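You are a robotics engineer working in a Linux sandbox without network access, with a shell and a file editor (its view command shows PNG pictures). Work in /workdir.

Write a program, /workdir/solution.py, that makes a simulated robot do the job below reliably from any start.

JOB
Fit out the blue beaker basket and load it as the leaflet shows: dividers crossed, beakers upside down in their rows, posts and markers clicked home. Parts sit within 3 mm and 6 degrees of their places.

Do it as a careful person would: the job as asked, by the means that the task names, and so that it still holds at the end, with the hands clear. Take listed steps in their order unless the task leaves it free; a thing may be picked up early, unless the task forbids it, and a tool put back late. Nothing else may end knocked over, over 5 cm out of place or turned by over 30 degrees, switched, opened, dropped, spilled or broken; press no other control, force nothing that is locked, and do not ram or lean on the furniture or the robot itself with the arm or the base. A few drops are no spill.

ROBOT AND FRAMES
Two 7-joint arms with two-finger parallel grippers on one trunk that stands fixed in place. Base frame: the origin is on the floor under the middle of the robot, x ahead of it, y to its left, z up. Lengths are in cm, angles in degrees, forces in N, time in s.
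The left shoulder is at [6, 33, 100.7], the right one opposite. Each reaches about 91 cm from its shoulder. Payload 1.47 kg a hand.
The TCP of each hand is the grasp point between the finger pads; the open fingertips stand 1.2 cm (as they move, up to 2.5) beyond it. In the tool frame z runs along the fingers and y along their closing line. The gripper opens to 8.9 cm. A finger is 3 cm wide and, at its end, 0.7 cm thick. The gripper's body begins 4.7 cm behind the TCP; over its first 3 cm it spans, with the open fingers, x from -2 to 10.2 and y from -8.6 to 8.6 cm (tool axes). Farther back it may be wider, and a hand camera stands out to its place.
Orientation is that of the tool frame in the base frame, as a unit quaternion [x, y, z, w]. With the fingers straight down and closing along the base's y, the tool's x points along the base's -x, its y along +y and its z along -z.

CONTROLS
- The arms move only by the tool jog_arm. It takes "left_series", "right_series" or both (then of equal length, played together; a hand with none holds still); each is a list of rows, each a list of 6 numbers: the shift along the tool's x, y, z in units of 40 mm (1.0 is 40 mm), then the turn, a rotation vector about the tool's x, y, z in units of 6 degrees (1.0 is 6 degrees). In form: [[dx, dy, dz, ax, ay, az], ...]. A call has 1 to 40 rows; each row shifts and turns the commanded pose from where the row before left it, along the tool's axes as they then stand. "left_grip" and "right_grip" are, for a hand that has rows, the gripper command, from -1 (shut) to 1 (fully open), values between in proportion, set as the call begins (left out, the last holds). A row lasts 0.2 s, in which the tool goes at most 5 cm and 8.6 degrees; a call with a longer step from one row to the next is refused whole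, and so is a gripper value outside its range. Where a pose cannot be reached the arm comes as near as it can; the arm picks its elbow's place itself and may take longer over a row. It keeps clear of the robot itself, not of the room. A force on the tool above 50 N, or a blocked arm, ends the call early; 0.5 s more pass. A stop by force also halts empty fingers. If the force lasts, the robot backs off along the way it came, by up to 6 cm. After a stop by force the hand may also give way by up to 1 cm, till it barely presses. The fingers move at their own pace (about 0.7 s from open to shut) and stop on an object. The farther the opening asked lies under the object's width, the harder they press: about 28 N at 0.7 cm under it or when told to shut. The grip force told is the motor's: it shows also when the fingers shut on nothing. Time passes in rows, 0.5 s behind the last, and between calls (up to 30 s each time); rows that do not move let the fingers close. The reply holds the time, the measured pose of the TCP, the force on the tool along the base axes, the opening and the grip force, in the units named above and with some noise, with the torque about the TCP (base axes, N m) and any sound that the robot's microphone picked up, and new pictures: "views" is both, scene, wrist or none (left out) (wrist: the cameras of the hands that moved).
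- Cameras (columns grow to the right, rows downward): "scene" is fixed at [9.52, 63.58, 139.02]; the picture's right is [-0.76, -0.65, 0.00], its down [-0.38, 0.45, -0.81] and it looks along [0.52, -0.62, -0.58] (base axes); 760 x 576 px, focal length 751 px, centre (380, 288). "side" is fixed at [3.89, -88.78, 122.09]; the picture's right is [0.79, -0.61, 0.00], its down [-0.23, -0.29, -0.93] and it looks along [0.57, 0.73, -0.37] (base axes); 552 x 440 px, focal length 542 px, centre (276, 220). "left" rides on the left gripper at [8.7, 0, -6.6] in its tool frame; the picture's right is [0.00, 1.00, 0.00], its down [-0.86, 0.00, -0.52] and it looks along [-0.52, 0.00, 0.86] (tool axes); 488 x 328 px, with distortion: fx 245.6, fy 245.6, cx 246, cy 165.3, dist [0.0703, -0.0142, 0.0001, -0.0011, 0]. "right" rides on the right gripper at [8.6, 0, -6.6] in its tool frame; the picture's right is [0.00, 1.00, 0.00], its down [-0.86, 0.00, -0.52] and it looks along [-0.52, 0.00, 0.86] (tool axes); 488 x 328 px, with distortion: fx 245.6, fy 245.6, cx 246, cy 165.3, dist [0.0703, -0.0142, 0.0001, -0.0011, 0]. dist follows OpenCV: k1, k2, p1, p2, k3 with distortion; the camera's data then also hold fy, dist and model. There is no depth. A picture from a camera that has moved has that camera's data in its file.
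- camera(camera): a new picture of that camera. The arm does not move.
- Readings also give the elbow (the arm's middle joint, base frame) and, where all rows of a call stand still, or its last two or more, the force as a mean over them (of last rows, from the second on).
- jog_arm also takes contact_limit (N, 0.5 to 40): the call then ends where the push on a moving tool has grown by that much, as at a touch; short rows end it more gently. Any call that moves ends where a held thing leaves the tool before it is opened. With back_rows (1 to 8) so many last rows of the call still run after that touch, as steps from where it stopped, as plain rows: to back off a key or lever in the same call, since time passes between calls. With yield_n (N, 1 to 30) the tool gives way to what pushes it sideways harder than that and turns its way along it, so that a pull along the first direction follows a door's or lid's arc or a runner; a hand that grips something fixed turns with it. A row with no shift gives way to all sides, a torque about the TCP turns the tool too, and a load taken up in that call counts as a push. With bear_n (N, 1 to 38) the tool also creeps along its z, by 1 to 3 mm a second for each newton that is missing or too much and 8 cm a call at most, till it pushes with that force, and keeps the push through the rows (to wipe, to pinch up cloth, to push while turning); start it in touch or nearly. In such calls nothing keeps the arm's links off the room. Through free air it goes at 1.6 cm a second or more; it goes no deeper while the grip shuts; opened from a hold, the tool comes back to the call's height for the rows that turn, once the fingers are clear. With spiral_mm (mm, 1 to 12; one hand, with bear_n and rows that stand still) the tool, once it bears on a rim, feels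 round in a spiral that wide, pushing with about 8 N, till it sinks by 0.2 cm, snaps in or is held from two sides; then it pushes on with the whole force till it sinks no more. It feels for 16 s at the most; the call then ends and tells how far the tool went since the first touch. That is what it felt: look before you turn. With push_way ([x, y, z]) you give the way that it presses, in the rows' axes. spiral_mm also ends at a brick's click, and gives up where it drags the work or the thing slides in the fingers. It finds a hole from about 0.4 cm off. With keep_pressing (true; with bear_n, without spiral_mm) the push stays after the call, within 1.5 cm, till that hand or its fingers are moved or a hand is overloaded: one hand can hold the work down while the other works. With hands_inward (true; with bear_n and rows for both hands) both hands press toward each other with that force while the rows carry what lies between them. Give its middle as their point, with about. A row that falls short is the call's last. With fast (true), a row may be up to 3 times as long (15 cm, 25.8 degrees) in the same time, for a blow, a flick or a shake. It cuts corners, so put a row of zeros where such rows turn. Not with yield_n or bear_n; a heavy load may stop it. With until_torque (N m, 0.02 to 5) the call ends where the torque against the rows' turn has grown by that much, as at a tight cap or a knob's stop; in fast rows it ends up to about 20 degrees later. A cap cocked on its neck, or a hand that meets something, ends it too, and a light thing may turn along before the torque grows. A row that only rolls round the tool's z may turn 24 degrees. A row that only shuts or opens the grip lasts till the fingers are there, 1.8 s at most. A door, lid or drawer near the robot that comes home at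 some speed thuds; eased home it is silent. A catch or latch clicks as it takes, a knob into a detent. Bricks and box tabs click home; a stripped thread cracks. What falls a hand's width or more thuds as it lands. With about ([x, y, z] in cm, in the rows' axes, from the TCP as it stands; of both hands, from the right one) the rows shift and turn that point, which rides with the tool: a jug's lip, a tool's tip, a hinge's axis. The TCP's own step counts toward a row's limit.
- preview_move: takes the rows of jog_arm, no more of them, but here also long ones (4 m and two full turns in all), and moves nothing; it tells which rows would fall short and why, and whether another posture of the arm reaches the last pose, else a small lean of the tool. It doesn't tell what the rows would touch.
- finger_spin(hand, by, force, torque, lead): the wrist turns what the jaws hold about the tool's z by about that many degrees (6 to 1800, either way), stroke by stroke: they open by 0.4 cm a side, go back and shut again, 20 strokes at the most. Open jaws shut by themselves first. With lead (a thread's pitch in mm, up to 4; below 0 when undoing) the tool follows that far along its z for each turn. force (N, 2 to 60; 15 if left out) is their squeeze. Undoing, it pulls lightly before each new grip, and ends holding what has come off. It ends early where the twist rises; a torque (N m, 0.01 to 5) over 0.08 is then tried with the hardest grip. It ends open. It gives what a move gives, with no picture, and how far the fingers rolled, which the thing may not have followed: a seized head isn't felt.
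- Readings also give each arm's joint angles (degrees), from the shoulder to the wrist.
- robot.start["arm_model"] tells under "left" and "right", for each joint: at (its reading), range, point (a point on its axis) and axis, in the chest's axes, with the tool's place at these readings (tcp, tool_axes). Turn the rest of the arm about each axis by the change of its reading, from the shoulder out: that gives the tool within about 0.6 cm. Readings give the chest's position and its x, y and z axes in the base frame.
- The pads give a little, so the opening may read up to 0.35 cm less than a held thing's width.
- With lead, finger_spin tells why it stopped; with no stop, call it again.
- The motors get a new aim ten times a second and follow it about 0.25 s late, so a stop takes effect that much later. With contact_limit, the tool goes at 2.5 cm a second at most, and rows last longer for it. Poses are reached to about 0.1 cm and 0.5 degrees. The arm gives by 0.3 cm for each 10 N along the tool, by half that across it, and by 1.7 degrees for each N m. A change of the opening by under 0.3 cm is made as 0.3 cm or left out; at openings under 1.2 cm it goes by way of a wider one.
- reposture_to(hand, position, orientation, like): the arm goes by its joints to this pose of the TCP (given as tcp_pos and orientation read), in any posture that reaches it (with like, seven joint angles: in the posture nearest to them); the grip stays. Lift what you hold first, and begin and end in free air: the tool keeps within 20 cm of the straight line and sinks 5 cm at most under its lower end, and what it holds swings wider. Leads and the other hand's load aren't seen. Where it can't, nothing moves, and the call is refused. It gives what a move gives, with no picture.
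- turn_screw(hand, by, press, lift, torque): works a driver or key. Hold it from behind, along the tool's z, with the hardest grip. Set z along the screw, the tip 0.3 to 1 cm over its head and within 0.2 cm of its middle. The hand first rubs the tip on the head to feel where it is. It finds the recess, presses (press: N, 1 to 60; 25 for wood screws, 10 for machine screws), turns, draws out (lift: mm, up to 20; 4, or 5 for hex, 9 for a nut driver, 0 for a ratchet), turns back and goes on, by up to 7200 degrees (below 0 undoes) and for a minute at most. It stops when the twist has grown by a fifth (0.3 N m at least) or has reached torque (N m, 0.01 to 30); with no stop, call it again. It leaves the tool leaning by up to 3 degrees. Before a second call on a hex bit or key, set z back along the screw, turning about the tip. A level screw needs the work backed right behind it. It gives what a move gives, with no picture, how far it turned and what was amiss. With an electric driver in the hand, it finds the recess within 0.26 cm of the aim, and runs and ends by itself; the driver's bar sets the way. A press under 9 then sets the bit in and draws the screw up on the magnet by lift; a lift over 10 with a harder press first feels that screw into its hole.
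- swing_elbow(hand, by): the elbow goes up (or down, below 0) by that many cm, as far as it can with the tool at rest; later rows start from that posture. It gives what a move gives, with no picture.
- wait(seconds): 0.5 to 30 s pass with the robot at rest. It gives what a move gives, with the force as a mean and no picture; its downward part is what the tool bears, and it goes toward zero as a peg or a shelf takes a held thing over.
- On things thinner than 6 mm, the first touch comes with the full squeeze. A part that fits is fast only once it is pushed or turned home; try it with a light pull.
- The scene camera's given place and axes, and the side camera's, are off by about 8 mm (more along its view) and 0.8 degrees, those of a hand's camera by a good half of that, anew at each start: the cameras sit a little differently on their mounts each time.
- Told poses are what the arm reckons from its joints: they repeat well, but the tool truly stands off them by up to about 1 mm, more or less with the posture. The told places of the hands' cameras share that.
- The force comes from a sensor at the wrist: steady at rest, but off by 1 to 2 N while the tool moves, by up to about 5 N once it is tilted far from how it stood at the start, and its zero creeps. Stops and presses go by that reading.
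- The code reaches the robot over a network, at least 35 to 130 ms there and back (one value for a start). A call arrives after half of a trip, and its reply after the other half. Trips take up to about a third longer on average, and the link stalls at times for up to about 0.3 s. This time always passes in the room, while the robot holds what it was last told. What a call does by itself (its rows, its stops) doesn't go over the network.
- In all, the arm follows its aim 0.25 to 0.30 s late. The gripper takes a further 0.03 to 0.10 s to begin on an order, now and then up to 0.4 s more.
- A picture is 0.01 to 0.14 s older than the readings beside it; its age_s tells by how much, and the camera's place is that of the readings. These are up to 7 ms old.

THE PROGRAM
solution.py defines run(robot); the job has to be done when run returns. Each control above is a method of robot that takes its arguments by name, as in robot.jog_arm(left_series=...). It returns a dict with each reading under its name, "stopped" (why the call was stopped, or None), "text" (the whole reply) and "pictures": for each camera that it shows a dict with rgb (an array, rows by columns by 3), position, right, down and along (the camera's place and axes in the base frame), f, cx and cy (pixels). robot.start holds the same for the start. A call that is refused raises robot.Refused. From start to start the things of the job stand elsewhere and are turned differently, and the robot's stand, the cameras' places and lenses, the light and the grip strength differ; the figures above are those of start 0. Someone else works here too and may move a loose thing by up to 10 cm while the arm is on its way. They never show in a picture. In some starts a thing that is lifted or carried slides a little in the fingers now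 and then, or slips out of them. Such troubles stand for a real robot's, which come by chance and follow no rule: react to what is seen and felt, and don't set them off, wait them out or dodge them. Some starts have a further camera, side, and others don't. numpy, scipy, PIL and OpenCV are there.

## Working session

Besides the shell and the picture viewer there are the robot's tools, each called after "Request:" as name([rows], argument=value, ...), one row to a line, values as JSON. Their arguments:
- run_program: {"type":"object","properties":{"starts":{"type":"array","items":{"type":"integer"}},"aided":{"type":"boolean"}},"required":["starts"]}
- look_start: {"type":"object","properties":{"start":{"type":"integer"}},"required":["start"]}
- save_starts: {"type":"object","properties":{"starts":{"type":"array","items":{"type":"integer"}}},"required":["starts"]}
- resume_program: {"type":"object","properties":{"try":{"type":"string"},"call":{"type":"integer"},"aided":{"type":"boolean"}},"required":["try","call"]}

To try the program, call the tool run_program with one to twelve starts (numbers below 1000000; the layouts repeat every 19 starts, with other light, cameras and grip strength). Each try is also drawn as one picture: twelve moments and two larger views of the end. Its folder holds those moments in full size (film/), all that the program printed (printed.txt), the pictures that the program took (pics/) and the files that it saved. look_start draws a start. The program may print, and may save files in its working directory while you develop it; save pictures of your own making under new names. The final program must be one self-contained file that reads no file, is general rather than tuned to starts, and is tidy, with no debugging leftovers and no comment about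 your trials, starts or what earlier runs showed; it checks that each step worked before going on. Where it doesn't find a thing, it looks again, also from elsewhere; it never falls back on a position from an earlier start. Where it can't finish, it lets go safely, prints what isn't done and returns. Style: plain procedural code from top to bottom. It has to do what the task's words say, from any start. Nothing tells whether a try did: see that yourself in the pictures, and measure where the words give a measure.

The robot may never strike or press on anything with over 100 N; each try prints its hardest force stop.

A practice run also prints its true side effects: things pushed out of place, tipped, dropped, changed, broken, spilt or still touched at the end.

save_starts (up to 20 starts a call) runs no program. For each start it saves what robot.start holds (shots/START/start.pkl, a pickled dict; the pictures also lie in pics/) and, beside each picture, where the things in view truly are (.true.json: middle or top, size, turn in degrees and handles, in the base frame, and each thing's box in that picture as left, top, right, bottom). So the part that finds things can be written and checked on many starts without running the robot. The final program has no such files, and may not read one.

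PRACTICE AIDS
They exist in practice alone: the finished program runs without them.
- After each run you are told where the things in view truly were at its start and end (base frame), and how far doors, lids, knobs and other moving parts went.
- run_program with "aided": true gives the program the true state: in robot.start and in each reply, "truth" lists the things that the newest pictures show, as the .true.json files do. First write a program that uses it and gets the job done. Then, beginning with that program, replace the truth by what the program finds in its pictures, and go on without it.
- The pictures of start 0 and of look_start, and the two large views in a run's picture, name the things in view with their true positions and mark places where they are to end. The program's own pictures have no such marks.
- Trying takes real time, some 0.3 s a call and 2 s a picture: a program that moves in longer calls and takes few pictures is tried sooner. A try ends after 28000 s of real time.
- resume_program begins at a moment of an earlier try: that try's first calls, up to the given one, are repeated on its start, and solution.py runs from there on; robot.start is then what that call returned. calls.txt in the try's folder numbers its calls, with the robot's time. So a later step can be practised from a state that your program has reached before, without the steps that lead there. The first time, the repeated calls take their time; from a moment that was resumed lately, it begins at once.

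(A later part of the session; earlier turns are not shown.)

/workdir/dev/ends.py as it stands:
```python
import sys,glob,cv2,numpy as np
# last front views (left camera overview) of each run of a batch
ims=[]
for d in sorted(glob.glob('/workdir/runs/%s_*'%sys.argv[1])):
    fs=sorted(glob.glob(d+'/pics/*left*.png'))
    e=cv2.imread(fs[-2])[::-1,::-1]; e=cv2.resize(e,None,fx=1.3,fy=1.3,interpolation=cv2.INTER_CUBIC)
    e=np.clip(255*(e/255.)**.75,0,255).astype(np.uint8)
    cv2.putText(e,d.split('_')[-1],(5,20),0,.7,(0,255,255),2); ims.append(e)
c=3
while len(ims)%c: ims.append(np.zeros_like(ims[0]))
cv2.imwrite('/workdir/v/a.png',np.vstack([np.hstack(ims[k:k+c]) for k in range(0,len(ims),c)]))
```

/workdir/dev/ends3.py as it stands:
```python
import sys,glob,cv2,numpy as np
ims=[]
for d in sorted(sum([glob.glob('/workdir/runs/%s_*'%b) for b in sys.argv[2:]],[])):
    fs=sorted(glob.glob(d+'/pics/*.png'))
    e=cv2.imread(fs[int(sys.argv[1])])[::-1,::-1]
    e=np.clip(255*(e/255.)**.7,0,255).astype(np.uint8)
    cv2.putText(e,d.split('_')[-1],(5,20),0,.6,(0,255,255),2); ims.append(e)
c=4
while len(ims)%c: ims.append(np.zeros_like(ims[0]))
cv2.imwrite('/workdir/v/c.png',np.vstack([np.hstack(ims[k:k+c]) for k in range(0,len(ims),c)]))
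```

```bash
cd /workdir; cat > /tmp/e047.txt <<'E'
198|52.1 4.9 -90|Y 52.4 0.9 0 W 56.4 4.9 -90 Y 52.5 9.0 0 W 48.4 4.9 -90|60.3 -3.1 60.3 4.9 60.4 13.0 52.3 -3.1 52.3 13.1 52.3 5.0 44.4 13.0 44.3 -3.0 44.3 5.0|65.5 -8.2 39.3 18.1
199|51.9 9.9 -90|Y 52.2 5.9 0 W 48.2 9.9 -90 Y 52.2 13.9 0 W 56.2 9.9 -90|60.3 1.9 60.2 10.0 60.3 18.1 52.2 1.8 52.2 18.0 52.2 10.0 44.2 17.9 44.2 1.8 44.1 9.8|65.4 -3.2 39.0 23.0
200|61.7 9.8 -90|Y 62.0 5.8 0 W 66.0 9.8 -90 Y 62.1 13.8 0 W 58.0 9.8 -90|70.0 9.8 69.9 18.0 70.1 1.9 62.0 1.9 62.0 17.8 61.9 9.8 53.9 18.0 53.9 1.8 54.0 9.8|75.2 -3.3 48.9 23.0
201|67.4 0.0 -90|Y 67.7 -4.1 0 W 71.7 -0.1 -90 Y 67.7 3.9 0 W 63.7 0.0 -90|75.7 -0.2 75.8 8.0 75.7 -8.0 67.7 -8.2 67.7 7.9 67.7 -0.1 59.7 8.0 59.6 -8.1 59.6 0.0|80.7 -13.3 54.7 13.2
202|61.5 -5.1 -89|Y 61.9 -9.1 1 W 65.8 -5.1 -89 Y 61.8 -1.1 1 W 57.8 -5.2 -89|70.0 -13.0 69.7 -4.9 69.7 3.1 62.0 -13.1 61.7 2.8 61.9 -5.1 53.7 -5.1 53.7 2.8 53.9 -13.2|48.5 7.8 48.8 -18.5
204|56.8 -0.6 -90|Y 57.1 -4.7 0 W 53.2 -0.7 -90 Y 57.1 3.4 1 W 61.2 -0.6 -90|65.2 -0.6 65.0 7.4 65.2 -8.5 57.2 -8.7 57.0 7.5 57.1 -0.6 49.0 7.4 49.2 -8.8 49.1 -0.8|70.4 -13.7 43.9 12.4
205|51.8 4.8 -89|Y 52.1 0.8 1 W 48.1 4.8 -89 Y 52.1 8.8 1 W 56.1 4.9 -89|60.2 -3.1 60.1 4.9 59.9 12.9 52.2 -3.3 52.0 12.9 52.1 4.8 43.9 12.7 44.3 -3.4 44.0 4.8|65.4 -8.2 38.8 17.8
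206|51.7 -9.8 -90|Y 52.0 -5.8 0 W 48.1 -9.8 -90 Y 52.0 -13.8 0 W 56.1 -9.8 -90|60.2 -9.8 60.1 -1.7 60.0 -17.8 52.0 -17.9 52.2 -1.8 52.1 -9.7 44.0 -1.8 43.8 -17.7 44.0 -9.7|38.9 3.4 38.8 -22.9
207|61.4 -5.0 -90|Y 61.8 -9.0 0 W 65.8 -5.0 -90 Y 61.7 -1.0 0 W 57.8 -5.0 -90|69.8 -4.9 69.8 3.1 70.0 -13.0 61.9 -13.0 61.8 3.1 61.8 -5.0 53.6 3.1 53.8 -13.1 53.7 -4.9|48.6 8.1 48.6 -18.2
208|41.0 -4.4 -90|Y 41.2 -8.4 0 W 45.3 -4.4 -90 Y 41.3 -0.4 0 W 37.3 -4.4 -90|49.4 -12.4 49.3 -4.3 49.2 3.6 41.2 -12.5 41.3 3.6 41.3 -4.5 33.2 3.5 33.2 -12.4 33.3 -4.5|54.4 -17.6 28.1 8.7
209|62.1 -4.8 -90|Y 62.4 -8.8 0 W 66.4 -4.8 -90 Y 62.3 -0.9 0 W 58.4 -4.9 -90|70.5 -4.8 70.4 3.2 70.5 -12.9 62.4 -12.8 62.4 3.3 62.4 -5.0 54.2 3.2 54.4 -12.9 54.3 -4.9|49.2 8.3 49.3 -18.0
210|57.0 -0.1 -90|Y 57.4 -4.1 0 W 53.4 -0.1 -90 Y 57.4 3.9 0 W 61.4 -0.1 -90|65.5 -0.1 65.4 7.9 65.3 -8.2 57.4 -8.1 57.2 7.9 57.4 -0.1 49.3 8.0 49.2 -8.1 49.3 0.0|44.2 13.1 44.2 -13.2
E
python dev/chk.py /tmp/e047.txt; python dev/ends.py 047; python dev/ends3.py -1 047; python - <<'E'
import cv2
for f in 'ac':
    im=cv2.imread(f'/workdir/v/{f}.png'); cv2.imwrite(f'/workdir/v/{f}.png',cv2.resize(im,None,fx=.75,fy=.75,interpolation=cv2.INTER_AREA))
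E
cat dev/strip.py; ls runs/047_start201/pics | wc -l; ls runs/047_start201/pics | tr '\n' ' '
```

```text
198 beakers max 1.8 mm, dividers 1.0 mm 0.1 deg, posts 0.6 mm
199 beakers max 1.4 mm, dividers 0.3 mm 0.2 deg, posts 0.2 mm
200 beakers max 2.3 mm, dividers 0.6 mm 0.0 deg, posts 0.3 mm
201 beakers max 1.7 mm, dividers 0.7 mm 0.5 deg, posts 0.4 mm
202 beakers max 2.1 mm, dividers 0.5 mm 0.2 deg, posts 0.6 mm
204 beakers max 1.6 mm, dividers 1.0 mm 0.6 deg, posts 0.2 mm
205 beakers max 1.8 mm, dividers 0.6 mm 0.3 deg, posts 0.2 mm
206 beakers max 1.9 mm, dividers 0.8 mm 0.2 deg, posts 0.3 mm
207 beakers max 1.9 mm, dividers 0.5 mm 0.1 deg, posts 0.3 mm
208 beakers max 1.3 mm, dividers 0.8 mm 0.0 deg, posts 0.4 mm
209 beakers max 1.8 mm, dividers 1.3 mm 0.2 deg, posts 0.2 mm
210 beakers max 1.8 mm, dividers 0.5 mm 0.1 deg, posts 0.3 mm
import sys,glob,cv2,numpy as np,os
d=glob.glob('/workdir/runs/%s'%sys.argv[1])[0]; a,b=int(sys.argv[2]),int(sys.argv[3]); out=sys.argv[4]
fs=sorted(glob.glob(d+'/pics/*.png')); print(len(fs))
ims=[]
for f in fs[a:(b or None)]:
    e=cv2.imread(f)
    if e.shape[:2]!=(328,488): continue
    e=np.clip(255*(e[::-1,::-1]/255.)**.7,0,255).astype(np.uint8)
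    e=cv2.resize(e,(390,262),interpolation=cv2.INTER_AREA)
    cv2.putText(e,os.path.basename(f)[:-4],(5,20),0,.6,(0,255,255),2); ims.append(e)
c=5
while len(ims)%c: ims.append(np.zeros_like(ims[0]))
cv2.imwrite('/workdir/v/'+out,np.vstack([np.hstack(ims[k:k+c]) for k in range(0,len(ims),c)]))
270
000_left.json 000_left.png 000_right.json 000_right.png 000_scene.json 000_scene.png 000_side.json 000_side.png 012_right.json 012_right.png 015_right.json 015_right.png 019_right.json 019_right.png 026_left.json 026_left.png 029_left.json 029_left.png 033_left.json 033_left.png 037_left.json 037_left.png 040_left.json 040_left.png 044_left.json 044_left.png 050_right.json 050_right.png 053_right.json 053_right.png 059_right.json 059_right.png 068_left.json 068_left.png 073_left.json 073_left.png 077_left.json 077_left.png 088_right.json 088_right.png 097_right.json 097_right.png 100_left.json 100_left.png 120_right.json 120_right.png 129_right.json 129_right.png 132_left.json 132_left.png 155_right.json 155_right.png 165_right.json 165_right.png 168_left.json 168_left.png 183_right.json 183_right.png 193_right.json 193_right.png 196_left.json 196_left.png 202_right.json 202_right.png 205_left.json 205_left.png 224_left.json 224_left.png 232_left.json 232_left.png 243_left.json 243_left.png 248_left.json 248_left.png 257_left.json 257_left.png 263_left.json 263_left.png 269_left.json 269_left.png 277_left.json 277_left.png 288_left.json 288_left.png 293_left.json 293_left.png 302_left.json 302_left.png 308_left.json 308_left.png 314_left.json 314_left.png 323_left.json 323_left.png 329_left.json 329_left.png 335_left.json 335_left.png 344_left.json 344_left.png 352_left.json 352_left.png 358_left.json 358_left.png 367_left.json 367_left.png 373_left.json 373_left.png 379_left.json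 379_left.png 388_left.json 388_left.png 394_left.json 394_left.png 400_left.json 400_left.png 409_left.json 409_left.png 419_left.json 419_left.png 427_left.json 427_left.png 436_left.json 436_left.png 448_right.json 448_right.png 451_right.json 451_right.png 456_left.json 456_left.png 459_left.json 459_left.png 465_right.json 465_right.png 470_left.json 470_left.png 473_left.json 473_left.png 476_left.json 476_left.png 482_right.json 482_right.png 487_left.json 487_left.png 490_left.json 490_left.png 494_left.json 494_left.png 500_left.json 500_left.png 506_left.json 506_left.png 518_right.json 518_right.png 521_right.json 521_right.png 526_left.json 526_left.png 529_left.json 529_left.png 534_right.json 534_right.png 540_left.json 540_left.png 543_left.json 543_left.png 546_left.json 546_left.png 551_right.json 551_right.png 556_left.json 556_left.png 560_left.json 560_left.png 563_left.json 563_left.png 569_left.json 569_left.png 575_left.json 575_left.png 586_right.json 586_right.png 590_right.json 590_right.png 595_left.json 595_left.png 598_left.json 598_left.png 603_right.json 603_right.png 608_left.json 608_left.png 611_left.json 611_left.png 615_left.json 615_left.png 620_right.json 620_right.png 625_left.json 625_left.png 628_left.json 628_left.png 631_left.json 631_left.png 638_left.json 638_left.png 644_left.json 644_left.png 655_right.json 655_right.png 658_right.json 658_right.png 664_left.json 664_left.png 667_left.json 667_left.png 673_right.json 673_right.png 678_left.json 678_left.png 681_left.json 681_left.png 684_left.json 684_left.png 689_right.json 689_right.png 695_left.json 695_left.png 698_left.json 698_left.png 701_left.json 701_left.png 706_left.json 706_left.png 716_left.json 716_left.png 721_left.json 721_left.png 738_left.json 738_left.png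 747_left.json 747_left.png 752_left.json 752_left.png 769_left.json 769_left.png 778_left.json 778_left.png 793_left.json 793_left.png 800_left.json 800_left.png 815_left.json 815_left.png 823_left.json 823_left.png 839_left.json 839_left.png 846_left.json 846_left.png 851_left.json 851_left.png 865_right.json 865_right.png 868_right.json 868_right.png 873_left.json 873_left.png 877_left.json 877_left.png 
```

View /workdir/v/a.png

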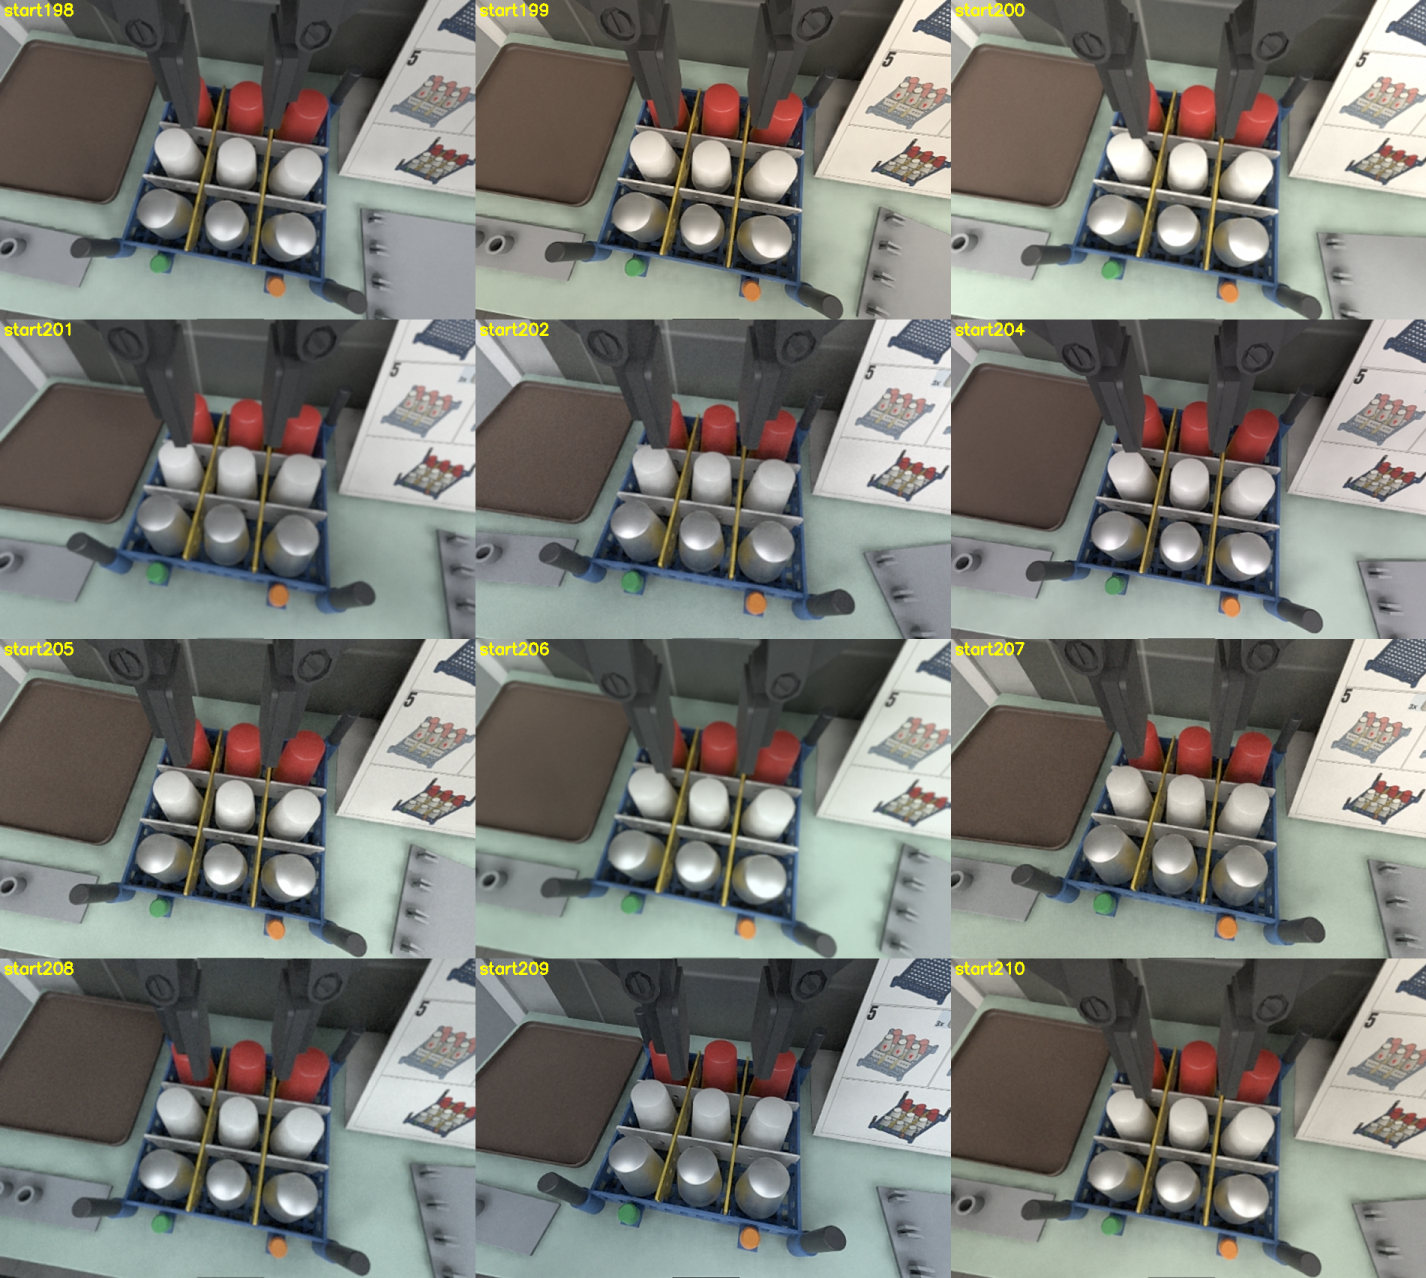

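View /workdir/v/c.png

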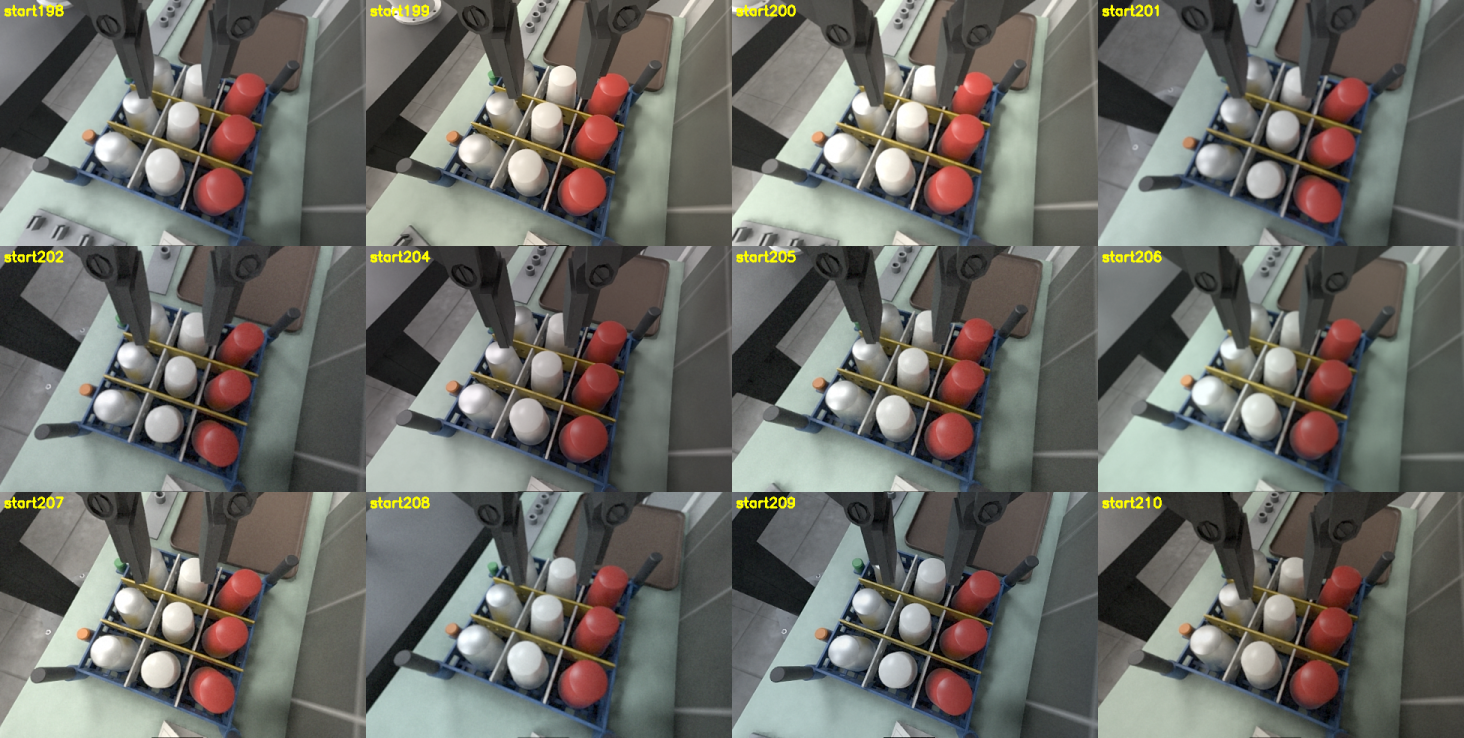

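```bash
cd /workdir && cmp solution.py old/solution_final4.py && echo same && wc -l solution.py && ls && ls dev && ls -d */ | head -50
```

```text
same
2252 solution.py
__pycache__
dev
old
pics
runs
shots
solution.py
src
start0
v
cal003.pkl
cal1.py
cal2.py
cal2_start1.pkl
cal2_start10.pkl
cal2_start11.pkl
cal2_start12.pkl
cal2_start13.pkl
cal2_start16.pkl
cal2_start17.pkl
cal2_start18.pkl
cal2_start5.pkl
cal2_start6.pkl
cal_start1.pkl
cal_start10.pkl
cal_start11.pkl
cal_start12.pkl
cal_start13.pkl
cal_start16.pkl
cal_start17.pkl
cal_start18.pkl
cal_start5.pkl
cal_start6.pkl
calls.py
cams003.pkl
chk.py
col1.py
cr.py
dry.py
e1.py
e2.py
e3.py
e4.py
e50.py
e51.py
e52.py
e53.py
ed.py
ends.py
ends2.py
ends3.py
fk.py
geo.py
graft.py
jl.py
lg.py
lib0.py
m1.py
meas.py
mk.sh
ml.py
mock.py
mont.py
off.py
off2.py
ov.py
p1.py
p2.py
p3.py
post.py
rec.py
res.sh
sn.py
stop.py
strip.py
t1.py
t10.py
t11.py
t12.py
t2.py
t3.py
t4.py
t5.py
t6.py
t7.py
t8.py
t9.py
things_start1.pkl
things_start10.pkl
things_start11.pkl
things_start12.pkl
things_start13.pkl
things_start16.pkl
things_start17.pkl
things_start18.pkl
things_start5.pkl
things_start6.pkl
tq.sh
tr.sh
u1.py
u10.py
u11.py
u12.py
u13.py
u14.py
u15.py
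u16.py
u17.py
u18.py
u19.py
u2.py
u20.py
u21.py
u22.py
u23.py
u24.py
u25.py
u26.py
u27.py
u28.py
u29.py
u3.py
u30.py
u4.py
u5.py
u6.py
u7.py
u8.py
u9.py
w1.py
w2.py
w3.py
w4.py
w5.py
w6.py
w7.py
w8.py
x1.py
x2.py
x3.py
x_flat.py
y1.py
y10.py
y11.py
y12.py
y13.py
y2.py
y3.py
y4.py
y5.py
y6.py
y7.py
y8.py
y9.py
z1.py
z2.py
z3.py
z4.py
z5.py
z6.py
z7.py
__pycache__/
dev/
old/
pics/
runs/
shots/
src/
start0/
v/
```

```bash
cd /workdir && ls runs | tail -15; cat runs/047_start201/printed.txt | tail -40; cat dev/strip.py; cat src/g_work.py | wc -l
```

```text
046_start196
046_start197
046_start203
047_start198
047_start199
047_start200
047_start201
047_start202
047_start204
047_start205
047_start206
047_start207
047_start208
047_start209
047_start210
post: laid down
post: laid down
post: laid down
post: laid down
The basket is fitted out and loaded.
import sys,glob,cv2,numpy as np,os
d=glob.glob('/workdir/runs/%s'%sys.argv[1])[0]; a,b=int(sys.argv[2]),int(sys.argv[3]); out=sys.argv[4]
fs=sorted(glob.glob(d+'/pics/*.png')); print(len(fs))
ims=[]
for f in fs[a:(b or None)]:
    e=cv2.imread(f)
    if e.shape[:2]!=(328,488): continue
    e=np.clip(255*(e[::-1,::-1]/255.)**.7,0,255).astype(np.uint8)
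    e=cv2.resize(e,(390,262),interpolation=cv2.INTER_AREA)
    cv2.putText(e,os.path.basename(f)[:-4],(5,20),0,.6,(0,255,255),2); ims.append(e)
c=5
while len(ims)%c: ims.append(np.zeros_like(ims[0]))
cv2.imwrite('/workdir/v/'+out,np.vstack([np.hstack(ims[k:k+c]) for k in range(0,len(ims),c)]))
509
```

```bash
cd /workdir && cat src/g_work.py
```

```text
# ---------------------------------------------------------------- taking and placing

def holds(job, hand):
    """Whether the fingers are as far apart as the held part is wide."""
    width = job["held"][hand]["grip"]["width"]
    return max(0.15, width - 0.65) < opening(job, hand) < width + 0.9


def close_on(job, hand, thing, grip):
    """Shut the fingers on a part, which centres itself between them. Tells whether they hold it."""
    miss = as_step(inverse(tool(job, hand)) @ thing["pose"] @ grip["pose"])
    set_fingers(job, hand, 0)
    thing["in hand"], thing["grip"] = nudge(miss * (1, 0, 1, 0, 1, 0)) @ inverse(grip["pose"]), grip
    job["held"][hand] = thing
    return holds(job, hand)


def let_go(job, hand):
    """Open the fingers and draw them back."""
    thing, job["held"][hand] = job["held"][hand], None
    set_fingers(job, hand, thing["grip"]["open"])
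    glide(job, hand, [backed(job["aim"][hand], 4.5)], 1.2)


def deepest(job, thing, grip):
    """The tool's pose for a grip on a fallen part: a little deeper, or else short of an edge beside it that the
    fingers would clamp too."""
    tools = [backed(thing["pose"] @ grip["pose"], back) for back in np.arange(-0.15, 0.5, 0.05)]
    wide, shut = (clearances(tools, points, without(job["things"], thing)) for points in shutting(grip))
    return next(itertools.compress(tools, shut > np.minimum(wide - 0.05, 0.08)), tools[-1])


def straighten(divider):
    """A divider that seems to lean a little is to be gripped straight: canted, it would jam in the rack and lift it."""
    cant = np.degrees(np.arctan2(divider["pose"][2, 1], divider["pose"][2, 2]))
    if abs(cant) < 6:
        divider["pose"] = divider["pose"] @ shift(*middle(divider)) @ turn("x", -cant) @ shift(*-middle(divider))


def take(job, plan):
    """Check that a part is where it was seen, grip it and lift it. Tells what went wrong, or None."""
    hand, thing, grip = plan["hand"], plan["thing"], plan["grip"]
    fallen = "fallen" in thing
    thing["pose"] = thing["came from"] = plan["start"]
    vacate(job, thing)
    watched = thing["kind"] in DIVIDERS and hand == "right" and not fallen
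    if not watched:
        park(job, other(hand))
    set_fingers(job, hand, grip["open"])
    job["failed"][hand].append(thing["pose"] @ grip["pose"])
    trouble = travel(job, hand, backed(thing["pose"] @ grip["pose"], APPROACH))
    if trouble or not in_reach(job, hand, [thing["pose"] @ grip["pose"]]):
        return trouble or NO_WAY
    if watched:
        stand_by(job, "left", thing["kind"])
    before, picture = position(thing), snap(job, hand)
    spread = (0.3, 0.3, 0.06, 1.0, 1.0, 1.0) if fallen else (0.3, 0.3, 0, 0, 0, 1.0 if thing["kind"] in DIVIDERS else 0)
    if showing(thing, [picture], job["things"], 20):
        match = fit(thing, [picture], job["things"], spread, (8, 5, 3, 2))
        if match < (0.25 if fallen else 0.4) or np.linalg.norm(position(thing) - before) > 0.6:
            return "not where it was seen"
    if thing["kind"] in DIVIDERS:
        straighten(thing)
    pose = deepest(job, thing, grip) if fallen else thing["pose"] @ grip["pose"]
    touched = glide(job, hand, [backed(pose, 4.0), pose], 0.4, contact_limit=4)
    if touched and np.linalg.norm(tool(job, hand)[:3, 3] - pose[:3, 3]) > (1.0 if fallen else 0.5):
        glide(job, hand, [backed(pose, APPROACH)], 1.2)
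        return "the fingers met something"
    if not close_on(job, hand, thing, grip) or opening(job, hand) > 1.04 * grip["width"] + 0.06:
        let_go(job, hand)
        return "the fingers didn't close on it alone"
    glide(job, hand, [raised(job["aim"][hand], 3.0)], 0.6)
    if not holds(job, hand):
        return "lost"
    job["failed"][hand].pop()
    return None


def stand_by(job, hand, kind):
    """Bring a hand to where its camera sees both the basket and a part that hangs over it, a divider from its side."""
    yaw = 10 if kind == "white divider" else 50
    go_and_face(job, hand, job["basket"]["pose"][:3, 3] + (0, 0, 8), 38, -yaw if hand == "left" else yaw, 20)


def measure_in_hand(job, hand, pictures):
    """Find how a part sits in the fingers, where it may have slid or swung, if the pictures show it well enough."""
    thing, frame = job["held"][hand], tool(job, hand) @ shift(z=1.2)
    frame = frame @ turn("y", np.degrees(np.arctan2(frame[2, 0], frame[2, 2])))
    loosely = (0.3, 0.03, 0.4, 0.3, 4.0 if "fallen" in thing else 1.5, 0.3)
    spread = loosely if "fallen" in thing or len(pictures) > 1 else (0.05, 0.03, 0.2, 0.3, 0.6, 0.3)
    others, tries = without(job["things"], thing), [dict(thing)]
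    marks = [fit(tries[0], pictures, others, spread, (10, 6, 3, 2), frame)]
    if marks[0] < (0.62 if thing["kind"] in DIVIDERS else 0.5) and thing["kind"] not in MARKERS:
        slides = itertools.product(np.arange(-2, 2.1, 0.4), np.arange(-2, 3.7, 0.4), range(-45, 46, 3))
        poses = frame @ nudge([(x, 0, z, 0, angle, 0) for x, z, angle in slides]) @ inverse(frame) @ thing["pose"]
        tries.append({**thing, "pose": best_pose(thing, poses, pictures, others, 0.3)})
        marks.append(fit(tries[1], pictures, others, loosely, (6, 4, 3, 2), frame) - 0.2)
    if max(marks) > 0.25:
        thing["pose"] = tries[np.argmax(marks)]["pose"]
        thing["in hand"] = inverse(tool(job, hand)) @ thing["pose"]


def overhang(marker, picture):
    """The share of a marker's colour that shows outside its outline, on a strip that runs down a picture through it."""
    centre = apply(inverse(picture["pose"]), position(marker))
    strip = apply(picture["pose"], 1.5 * (centre + [(x, y, 0) for x in (-0.4, 0, 0.4) for y in np.arange(-3, 3, 0.05)]))
    coloured = strip[likeness(marker["kind"], colours_at(picture, strip)) > 0.6]
    return (~hidden(coloured, {**picture, "own": []}, [marker])).sum() / (len(coloured) + 1)


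def look_before_placing(job, hand, from_both):
    """Measure the basket and the part that hangs over it, with the other hand's camera too if need be.
    Tells what is wrong, or None."""
    thing, pictures = job["held"][hand], [snap(job, hand)]
    found = follow_basket(job, pictures)
    if from_both or not found:
        stand_by(job, other(hand), thing["kind"])
        side, basket = snap(job, other(hand)), dict(job["basket"])
        side["own"].append(hand_at(tool(job, hand), opening(job, hand)))
        pictures.append(side)
        if not found:
            found = find_basket_again(job, pictures)
        elif fit(basket, [side], without(job["things"], job["basket"]), [0.2] * 6) > 0.5:
            side["pose"] = job["basket"]["pose"] @ inverse(basket["pose"]) @ side["pose"]
    if not (found and holds(job, hand)):
        return "lost" if found else "basket not found"
    measure_in_hand(job, hand, pictures)
    return ASKEW if thing["kind"] in MARKERS and overhang(thing, pictures[0]) > 0.12 else None


def carry(job, hand, pose):
    """Bring the held part to a pose. Tells what went wrong, or None."""
    goal = pose @ inverse(job["held"][hand]["in hand"])
    trouble = travel(job, hand, goal)
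    if trouble == NO_WAY and strayed(job, hand):
        park(job, hand)
        trouble = travel(job, hand, goal)
    return trouble if holds(job, hand) else "lost"


def lead(job, hand, pose, step, limit):
    """Lead the held part straight to a pose, or until it touches. Tells why it stopped short, or None."""
    return glide(job, hand, [pose @ inverse(job["held"][hand]["in hand"])], step, contact_limit=limit)


def height_over(job, hand, goal):
    return job["held"][hand]["pose"][2, 3] - goal[2, 3]


def ease_off(job, hand):
    """Stop pressing down."""
    if np.linalg.norm(force(job, hand)) > 4:
        glide(job, hand, [tool(job, hand)], 0.5)


def seat_beaker(job, hand, goal, attempt):
    """Stand a beaker on the basket's floor; do it over if the arm has come down a little to one side."""
    aim = goal
    for _ in range(3):
        if lead(job, hand, raised(aim, 0.8), 0.5, 4) or not lead(job, hand, raised(aim, -0.7), 0.2, 3):
            break
        miss = position(job["held"][hand])[:2] - goal[:2, 3]
        if np.linalg.norm(miss) < 0.09:
            break
        aim = shift(*-0.7 * miss) @ aim
    return height_over(job, hand, goal) < 0.6


def seat_divider(job, hand, goal, attempt):
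    """A white divider has square corners and little play: one corner goes into its groove first and up to the wall."""
    rim, play = WALL_TOP - FLOOR, 0.45 if attempt % 3 else 0.2
    goal = goal @ shift(0, (0, 0, 0.12, -0.12)[attempt % 4])
    if job["held"][hand]["kind"] == "white divider":
        way = np.sign(goal[1, 0] * (goal[0, 3] - job["basket"]["pose"][0, 3]))
        corner = shift(12.03 * way)
        tilt = corner @ turn("y", 3 * way) @ inverse(corner)
        for rise in (rim + 0.8, rim - 0.7):
            if lead(job, hand, goal @ shift(-play * way, 0, rise) @ tilt, 0.4, 4):
                return False
        lead(job, hand, goal @ shift(play * way, 0, rim - 0.7) @ tilt, 0.1, 4)
        goal = goal @ shift((play - 0.1) * way)
        if lead(job, hand, raised(goal, rim - 0.7), 0.15, 4):
            return False
    if not lead(job, hand, raised(goal, 0.8), 0.3, 7):
        lead(job, hand, raised(goal, -0.5), 0.15, 5)
    return height_over(job, hand, goal) < 0.35


def click_home(job, hand, goal, attempt):
    """Set a post into its socket or a marker onto its stud, feeling for it if need be, and push until it snaps.
    The hand gives way sideways, so as not to drag the basket along."""
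    job["heard"], entered = "", 1.8 if job["held"][hand]["kind"] == "post" else 0.9
    lead(job, hand, raised(goal, 0.3), 0.25, 10)
    if height_over(job, hand, goal) > entered and attempt > 1:
        jog(job, hand, [[0.0] * 6] * 3, bear_n=10, spiral_mm=4, push_way=(-tool(job, hand)[2, :3]).tolist())
        job["aim"][hand] = tool(job, hand)
    for _ in range(7):
        going_in = holds(job, hand) and -0.5 < height_over(job, hand, goal) < entered
        if "snap" in job["heard"] or not going_in or force(job, hand)[2] > 28:
            break
        if glide(job, hand, [shift(*0.035 * force(job, hand)[:2], -0.45) @ job["aim"][hand]], 0.15):
            break
    return "snap" in job["heard"]


def press_home(job, hand, thing):
    """Where the grip is too weak for the snap, let go and, if the part stays standing, push on its top with the
    lowest edge of the shut fingers. Tells whether it snapped."""
    park(job, other(hand))
    let_go(job, hand)
    if fit(thing, [snap(job, hand)], job["things"], (0.1, 0.1, 0.4, 0, 0, 0)) < 0.4:
        return False
    aim = job["aim"][hand]
    edge = apply(aim, (np.clip(-6 * aim[2, 0], -1.2, 1.2), 0, fingertips(0)))
    touching = shift(*(apply(thing["pose"], (0, 0, HEIGHT[thing["kind"]])) - edge)) @ aim
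    if not glide(job, hand, [raised(touching, 1.5)], 0.8, contact_limit=4):
        set_fingers(job, hand, 0)
        glide(job, hand, [raised(touching, -2.5)], 0.2, contact_limit=30)
    glide(job, hand, [raised(job["aim"][hand], 4.0)], 1.2)
    return "snap" in job["heard"]


def put(job, hand, place, twist):
    """Take the held part to its place, turned on its axis by `twist`, and seat it. Tells what went wrong, or None."""
    thing = job["held"][hand]
    seat = {"divider": seat_divider, "beaker": seat_beaker}.get(family(thing["kind"]), click_home)
    hover, trouble = HOVER[family(thing["kind"])], None
    for attempt in range(6):
        above = raised(goal_of(job, place) @ twist, hover)
        if trouble == "not seated":
            glide(job, hand, [above @ inverse(thing["in hand"])], 0.8)
        trouble = carry(job, hand, above)
        if trouble == NO_WAY:
            job["failed"][hand].append(goal_of(job, place) @ twist @ inverse(thing["in hand"]))
        trouble = trouble or look_before_placing(job, hand, thing["kind"] in DIVIDERS or attempt > 1)
        if trouble:
            return trouble
        goal = goal_of(job, place) @ twist
        points = hand_skin(thing["grip"]["width"])
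        if clearances([goal @ inverse(thing["in hand"])], points, without(job["things"], thing))[0] < -0.3:
            return ASKEW
        if np.linalg.norm(position(thing)[:2] - goal[:2, 3]) > 1.0 or lean(thing["pose"]) > 6:
            continue
        if attempt:
            park(job, other(hand))
        lead(job, hand, raised(goal, hover - 0.7), 0.4, 4)
        seated = seat(job, hand, goal, attempt)
        sliding = force(job, hand)[2] > 4 and height_over(job, hand, goal) < (0.3 if attempt > 1 else -0.5)
        ease_off(job, hand)
        if not holds(job, hand):
            return "lost"
        if seated:
            let_go(job, hand)
            return finish(job, hand, thing, place)
        if sliding and seat is click_home:
            thing["pose"], thing["in hand"] = goal, inverse(tool(job, hand)) @ goal
            return finish(job, hand, thing, place) if press_home(job, hand, thing) else "no click"
        trouble = "not seated"
    return trouble or "basket keeps moving"


def finish(job, hand, thing, place):
    """Enter a seated part as being in its place; a beaker only if a picture shows it well within the limits there."""
    thing.pop("fallen", None)
    if thing["kind"] not in BEAKERS:
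        thing["pose"], place["thing"] = goal_of(job, place), thing
        return None
    picture = snap(job, hand)
    follow_basket(job, [picture])
    thing["pose"] = shift(*position(thing)[:2], goal_of(job, place)[2, 3])
    if fit(thing, [picture], job["things"], (0.3, 0.3, 0, 0, 0, 0), (6, 4, 2, 2)) < 0.35:
        return "not standing in its cell"
    check_beakers(job)
    return None


def set_down(job, hand, pose):
    """Lower the held part at a pose until it touches, and let it go. Tells what went wrong, or None."""
    thing = job["held"][hand]
    trouble = carry(job, hand, raised(pose, 3.0))
    if trouble:
        return trouble
    measure_in_hand(job, hand, [snap(job, hand)])
    lead(job, hand, raised(pose, -1.0), 0.2, 3)
    let_go(job, hand)
    if lean(pose) > 1 or np.linalg.norm(thing["pose"][:3, 3] - pose[:3, 3]) > 0.7:
        return "laid down"
    thing["pose"] = shift(*position(thing)[:2], pose[2, 3])
    thing.pop("fallen", None)
    return None


def give_up_hold(job, hand):
    """Free a hand after trouble: put what it holds back where it came from, or else down where it is."""
    thing = job["held"][hand]
    if holds(job, hand):
        park(job, other(hand))
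        glide(job, hand, [raised(job["aim"][hand], 3.0)], 0.8)
        back = raised(thing["came from"], 3.0)
        if np.isinf(tilt_cost(back @ inverse(thing["in hand"]))):
            back = shift(*(apply(back, middle(thing)) - position(thing))[:2]) @ thing["pose"]
        carry(job, hand, back)
    if holds(job, hand):
        drop = apply(thing["pose"], part_skin(thing["kind"]))[:, 2].min() - job["level"]
        lead(job, hand, raised(thing["pose"], -drop - 0.5), 0.3, 3)
    let_go(job, hand)


def hand_over(job, giver, finishing):
    """Pass the held part to the other hand. Tells what went wrong, or None."""
    taker, thing = other(giver), job["held"][giver]
    held = inverse(thing["in hand"])
    passes = (plan_pass(job, giver, thing, held, thing["grip"]["open"], finishing, twice) for twice in (False, True))
    passed = next(filter(None, passes), None)
    if passed is None:
        return "no way to pass it on"
    grip = passed[1]
    set_fingers(job, taker, grip["open"])
    trouble = "no place to meet"
    for pose in itertools.islice(meetings(job, thing, {giver: held, taker: grip["pose"]}), 0, 40, 8):
        park(job, taker)
        trouble = carry(job, giver, pose) or travel(job, taker, pose @ grip["pose"] @ shift(z=-APPROACH - 1))
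        if trouble in (None, "lost"):
            break
    if trouble:
        return trouble
    pictures = [snap(job, hand) for hand in HANDS]
    for picture, hand in zip(pictures, HANDS[::-1]):
        picture["own"].append(hand_at(tool(job, hand), opening(job, hand)))
    if not holds(job, giver):
        return "lost"
    measure_in_hand(job, giver, pictures)
    pose = thing["pose"] @ grip["pose"]
    touched = glide(job, taker, [pose @ shift(z=-5), pose], 0.5, contact_limit=4)
    if touched or not close_on(job, taker, dict(thing), grip):
        job["held"][taker] = None
        set_fingers(job, taker, grip["open"])
        glide(job, taker, [pose @ shift(z=-APPROACH)], 1.2)
        return "the other hand missed it"
    job["held"][giver] = None
    set_fingers(job, giver, thing["grip"]["open"])
    thing.update(job["held"][taker])
    job["held"][taker] = thing
    glide(job, giver, [job["aim"][giver] @ shift(z=-APPROACH)], 1.2)
    park(job, giver)
    return None if holds(job, taker) else "lost"


def relay(job, plan, place):
    """Pick a part up, pass it between the hands until one can place it, and do so. Tells what went wrong, or None."""
    hand, thing = plan["hand"], plan["thing"]
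    trouble = take(job, plan)
    for _ in range(3):
        trouble = trouble or hand_over(job, hand, plan["finishing"])
        if trouble:
            return trouble
        hand, goal = other(hand), goal_of(job, place)
        ends, costs, _ = stances(job, hand, thing, [goal], thing["grip"], without(job["things"], thing))
        if thing["grip"]["placing"] and len(ends):
            return put(job, hand, place, inverse(goal) @ ends[costs.argmin()])
    return "no grip to place it with"


def move(job, plan):
    return take(job, plan) or set_down(job, plan["hand"], plan["end"])


def shove(job, plan):
    """Push a part along with the shut fingers, and lift them away. Tells how it went."""
    hand, start, end = plan["hand"], plan["path"][0], plan["path"][-1]
    park(job, other(hand))
    set_fingers(job, hand, 0)
    trouble = travel(job, hand, raised(start, APPROACH))
    if trouble:
        return trouble
    if not glide(job, hand, [start], 0.4, contact_limit=4):
        glide(job, hand, [end], 0.3, contact_limit=6)
    glide(job, hand, [start, raised(start, APPROACH)], 0.8)
    return "pushed along to free its end"


def in_the_way(job, place):
    """The loose parts that take up room in a place or over it."""
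    points = apply(goal_of(job, place), part_skin(place["kind"]))
    points = np.concatenate([points + (0, 0, rise) for rise in (0, 3, 6)])
    return [thing for thing in loose(job) if gaps(points, [thing]).min() < 0.3]


def neighbours(job, thing):
    """The beakers and loose markers that stand close around a part, the nearest first."""
    movable = [near for near in without(job["things"], thing) if near["kind"] in BEAKERS]
    movable += [near for near in without(loose(job), thing) if near["kind"] in MARKERS]
    distances = [gaps(apply(thing["pose"], part_skin(thing["kind"])), [near], 6.0).min() for near in movable]
    return [movable[k] for k in np.argsort(distances) if distances[k] < 5]


def hemmed_in(job):
    """A way to move a marker aside that the hands could no longer get at once the basket is loaded, or None."""
    later = without(job["things"], *[thing for thing in loose(job) if thing["kind"] not in MARKERS])
    later += [new_thing(place["kind"], goal_of(job, place)) for place in job["places"] if place["kind"] not in MARKERS]
    for place in job["places"]:
        for marker in loose(job, place["kind"]) if place["kind"] in MARKERS else ():
            direct = plan_move(job, [marker], [goal_of(job, place)], later)
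            if not direct or direct["cost"] > 6:
                plan = plan_aside(job, marker, goal_of(job, place), later)
                if plan:
                    return plan
    return None


def work_on(job, place):
    """One step toward filling a place. Gives the part that it dealt with, and what went wrong or None."""
    job["stances"] = {}
    blockers, choices, goal = in_the_way(job, place), loose(job, place["kind"]), goal_of(job, place)
    plan = hemmed_in(job) if place is job["places"][0] and place["tries"] < 4 else None
    if plan:
        return plan["thing"], move(job, plan)
    for blocker in blockers:
        if blocker["kind"] != place["kind"] or len(blockers) > 1:
            plan = plan_aside(job, blocker) or plan_laying(job, blocker)
            if plan:
                return blocker, move(job, plan)
    fallen = [thing for thing in choices if "fallen" in thing]
    first = fallen[:1] if place["tries"] < 5 else without(choices, *fallen)
    choices = [thing for thing in blockers if thing["kind"] == place["kind"]][:1] or first or fallen[:1] or choices
    if not choices:
        place["tries"] += 2
        return None, "not found"
    plan = plan_move(job, choices, [goal], job["things"], ("right",)) if place["kind"] in DIVIDERS else None
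    plan = plan or plan_move(job, choices, [goal], job["things"])
    if plan and (plan["cost"] < 7 or "fallen" not in plan["thing"]):
        return plan["thing"], take(job, plan) or put(job, plan["hand"], place, inverse(goal) @ plan["end"])
    return rescue(job, choices[0], place, plan)


def rescue(job, thing, place, direct):
    """One step for a part that no hand can well take straight to its place. Gives the same as work_on."""
    goal, laying = goal_of(job, place), plan_laying(job, thing)
    in_gap = laying and laying["grip"]["open"] < laying["grip"]["width"] + 1
    plan = plan_aside(job, thing, goal) or (laying if in_gap else None)
    if plan:
        return thing, move(job, plan)
    plan = plan_relay(job, thing, goal) if thing["kind"] not in MARKERS else None
    if plan:
        return thing, relay(job, plan, place)
    if direct:
        return thing, take(job, direct) or put(job, direct["hand"], place, inverse(goal) @ direct["end"])
    plan = plan_shove(job, thing) if thing["kind"] in DIVIDERS else None
    if plan:
        return thing, shove(job, plan)
    clearing = (plan_aside(job, neighbour, away_from=[thing]) for neighbour in neighbours(job, thing))
    plan = laying or next(filter(None, clearing), None)
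    if plan:
        return plan["thing"], move(job, plan)
    place["tries"] += 2
    return thing, "out of reach"


def recover(job, thing, place):
    """After trouble with a part: free the hands, and find out how things stand."""
    for hand in HANDS:
        if job["held"][hand] is not None:
            give_up_hold(job, hand)
    if thing is not None:
        forget(job, thing)
    look_again(job, job["last seen"].get((thing or place)["kind"], job["centre"]), 20 * (place["tries"] % 3))


def fill_places(job):
    """Work on the first open place until it is filled or has been tried too often, and so on."""
    while True:
        place = next((place for place in job["places"] if place["thing"] is None and place["tries"] < MOST_TRIES), None)
        if place is None:
            return
        while place["thing"] is None and place["tries"] < MOST_TRIES:
            place["tries"] += 1
            try:
                thing, trouble = work_on(job, place)
            except job["robot"].Refused as refusal:
                thing, trouble = None, str(refusal)
            if trouble:
                print(f"{place['kind']}: {trouble}")
            if trouble and (trouble != NO_WAY or any(job["held"].values())):
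                recover(job, thing, place)


def run(robot):
    job = {"robot": robot, "readings": dict(robot.start), "heard": "", "balance": {}, "things": [], "places": places(),
           "held": dict.fromkeys(HANDS), "failed": {hand: [] for hand in HANDS}, "last seen": {},
           "chance": np.random.default_rng(0)}
    job["aim"] = {hand: tool(job, hand) for hand in HANDS}
    job["mount"] = {hand: inverse(tool(job, hand)) @ told_pose(robot.start["pictures"][hand]) for hand in HANDS}
    job["shoulder"] = {hand: np.add(robot.start["chest position"], robot.start["arm_model"][hand]["point"][1])
                       for hand in HANDS}
    if survey(job):
        for _ in range(3):
            fill_places(job)
            pictures = look_about(job, OVERVIEWS)
            follow_basket(job, pictures)
            check_known(job, pictures)
            check_beakers(job)
            if all(place["thing"] is not None or place["tries"] >= MOST_TRIES for place in job["places"]):
                break
    for hand in HANDS:
        park(job, hand)
    undone = [place["kind"] for place in job["places"] if place["thing"] is None]
    print("Not done: " + ", ".join(undone) if undone else "The basket is fitted out and loaded.")
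```

```bash
cd /workdir && cat dev/mk.sh dev/tr.sh; python dev/strip.py 047_start201 56 96 s201a.png; python dev/strip.py 047_start201 96 135 s201b.png; ls runs/047_start201
```

```text
#!/bin/bash
# mk.sh [stage dict] [most dict] [seed] [limit] [resume (run, call)]
cd /workdir; cat src/*.py dev/rec.py > solution.py
echo "_STAGE = ${1:-dict()}; _MOST = ${2:-dict()}; _SEED = ${3:-0}; _LIMIT = ${4:-2300}; _RESUME = ${5:-None}" >> solution.py
python -c "import ast;ast.parse(open('solution.py').read())" && python -m pyflakes solution.py 2>/dev/null; wc -l solution.py
#!/bin/bash
# tr.sh run [from [to]] : compact trace
sed 's/  */ /g; s/\[ /[/g; s/ \]/]/g; s/look_before_placing/lbp/g; s/follow_basket //; s/\b0\.\([0-9]\)/.\1/g' /workdir/runs/$1/trace.txt | awk -v a=${2:-0} -v b=${3:-99999} '{n=substr($1,2)+0; if(n>=a && n<=b) print}' | cut -c1-200
135
135
calls.txt
film
film.png
pics
printed.txt
solution.py
```

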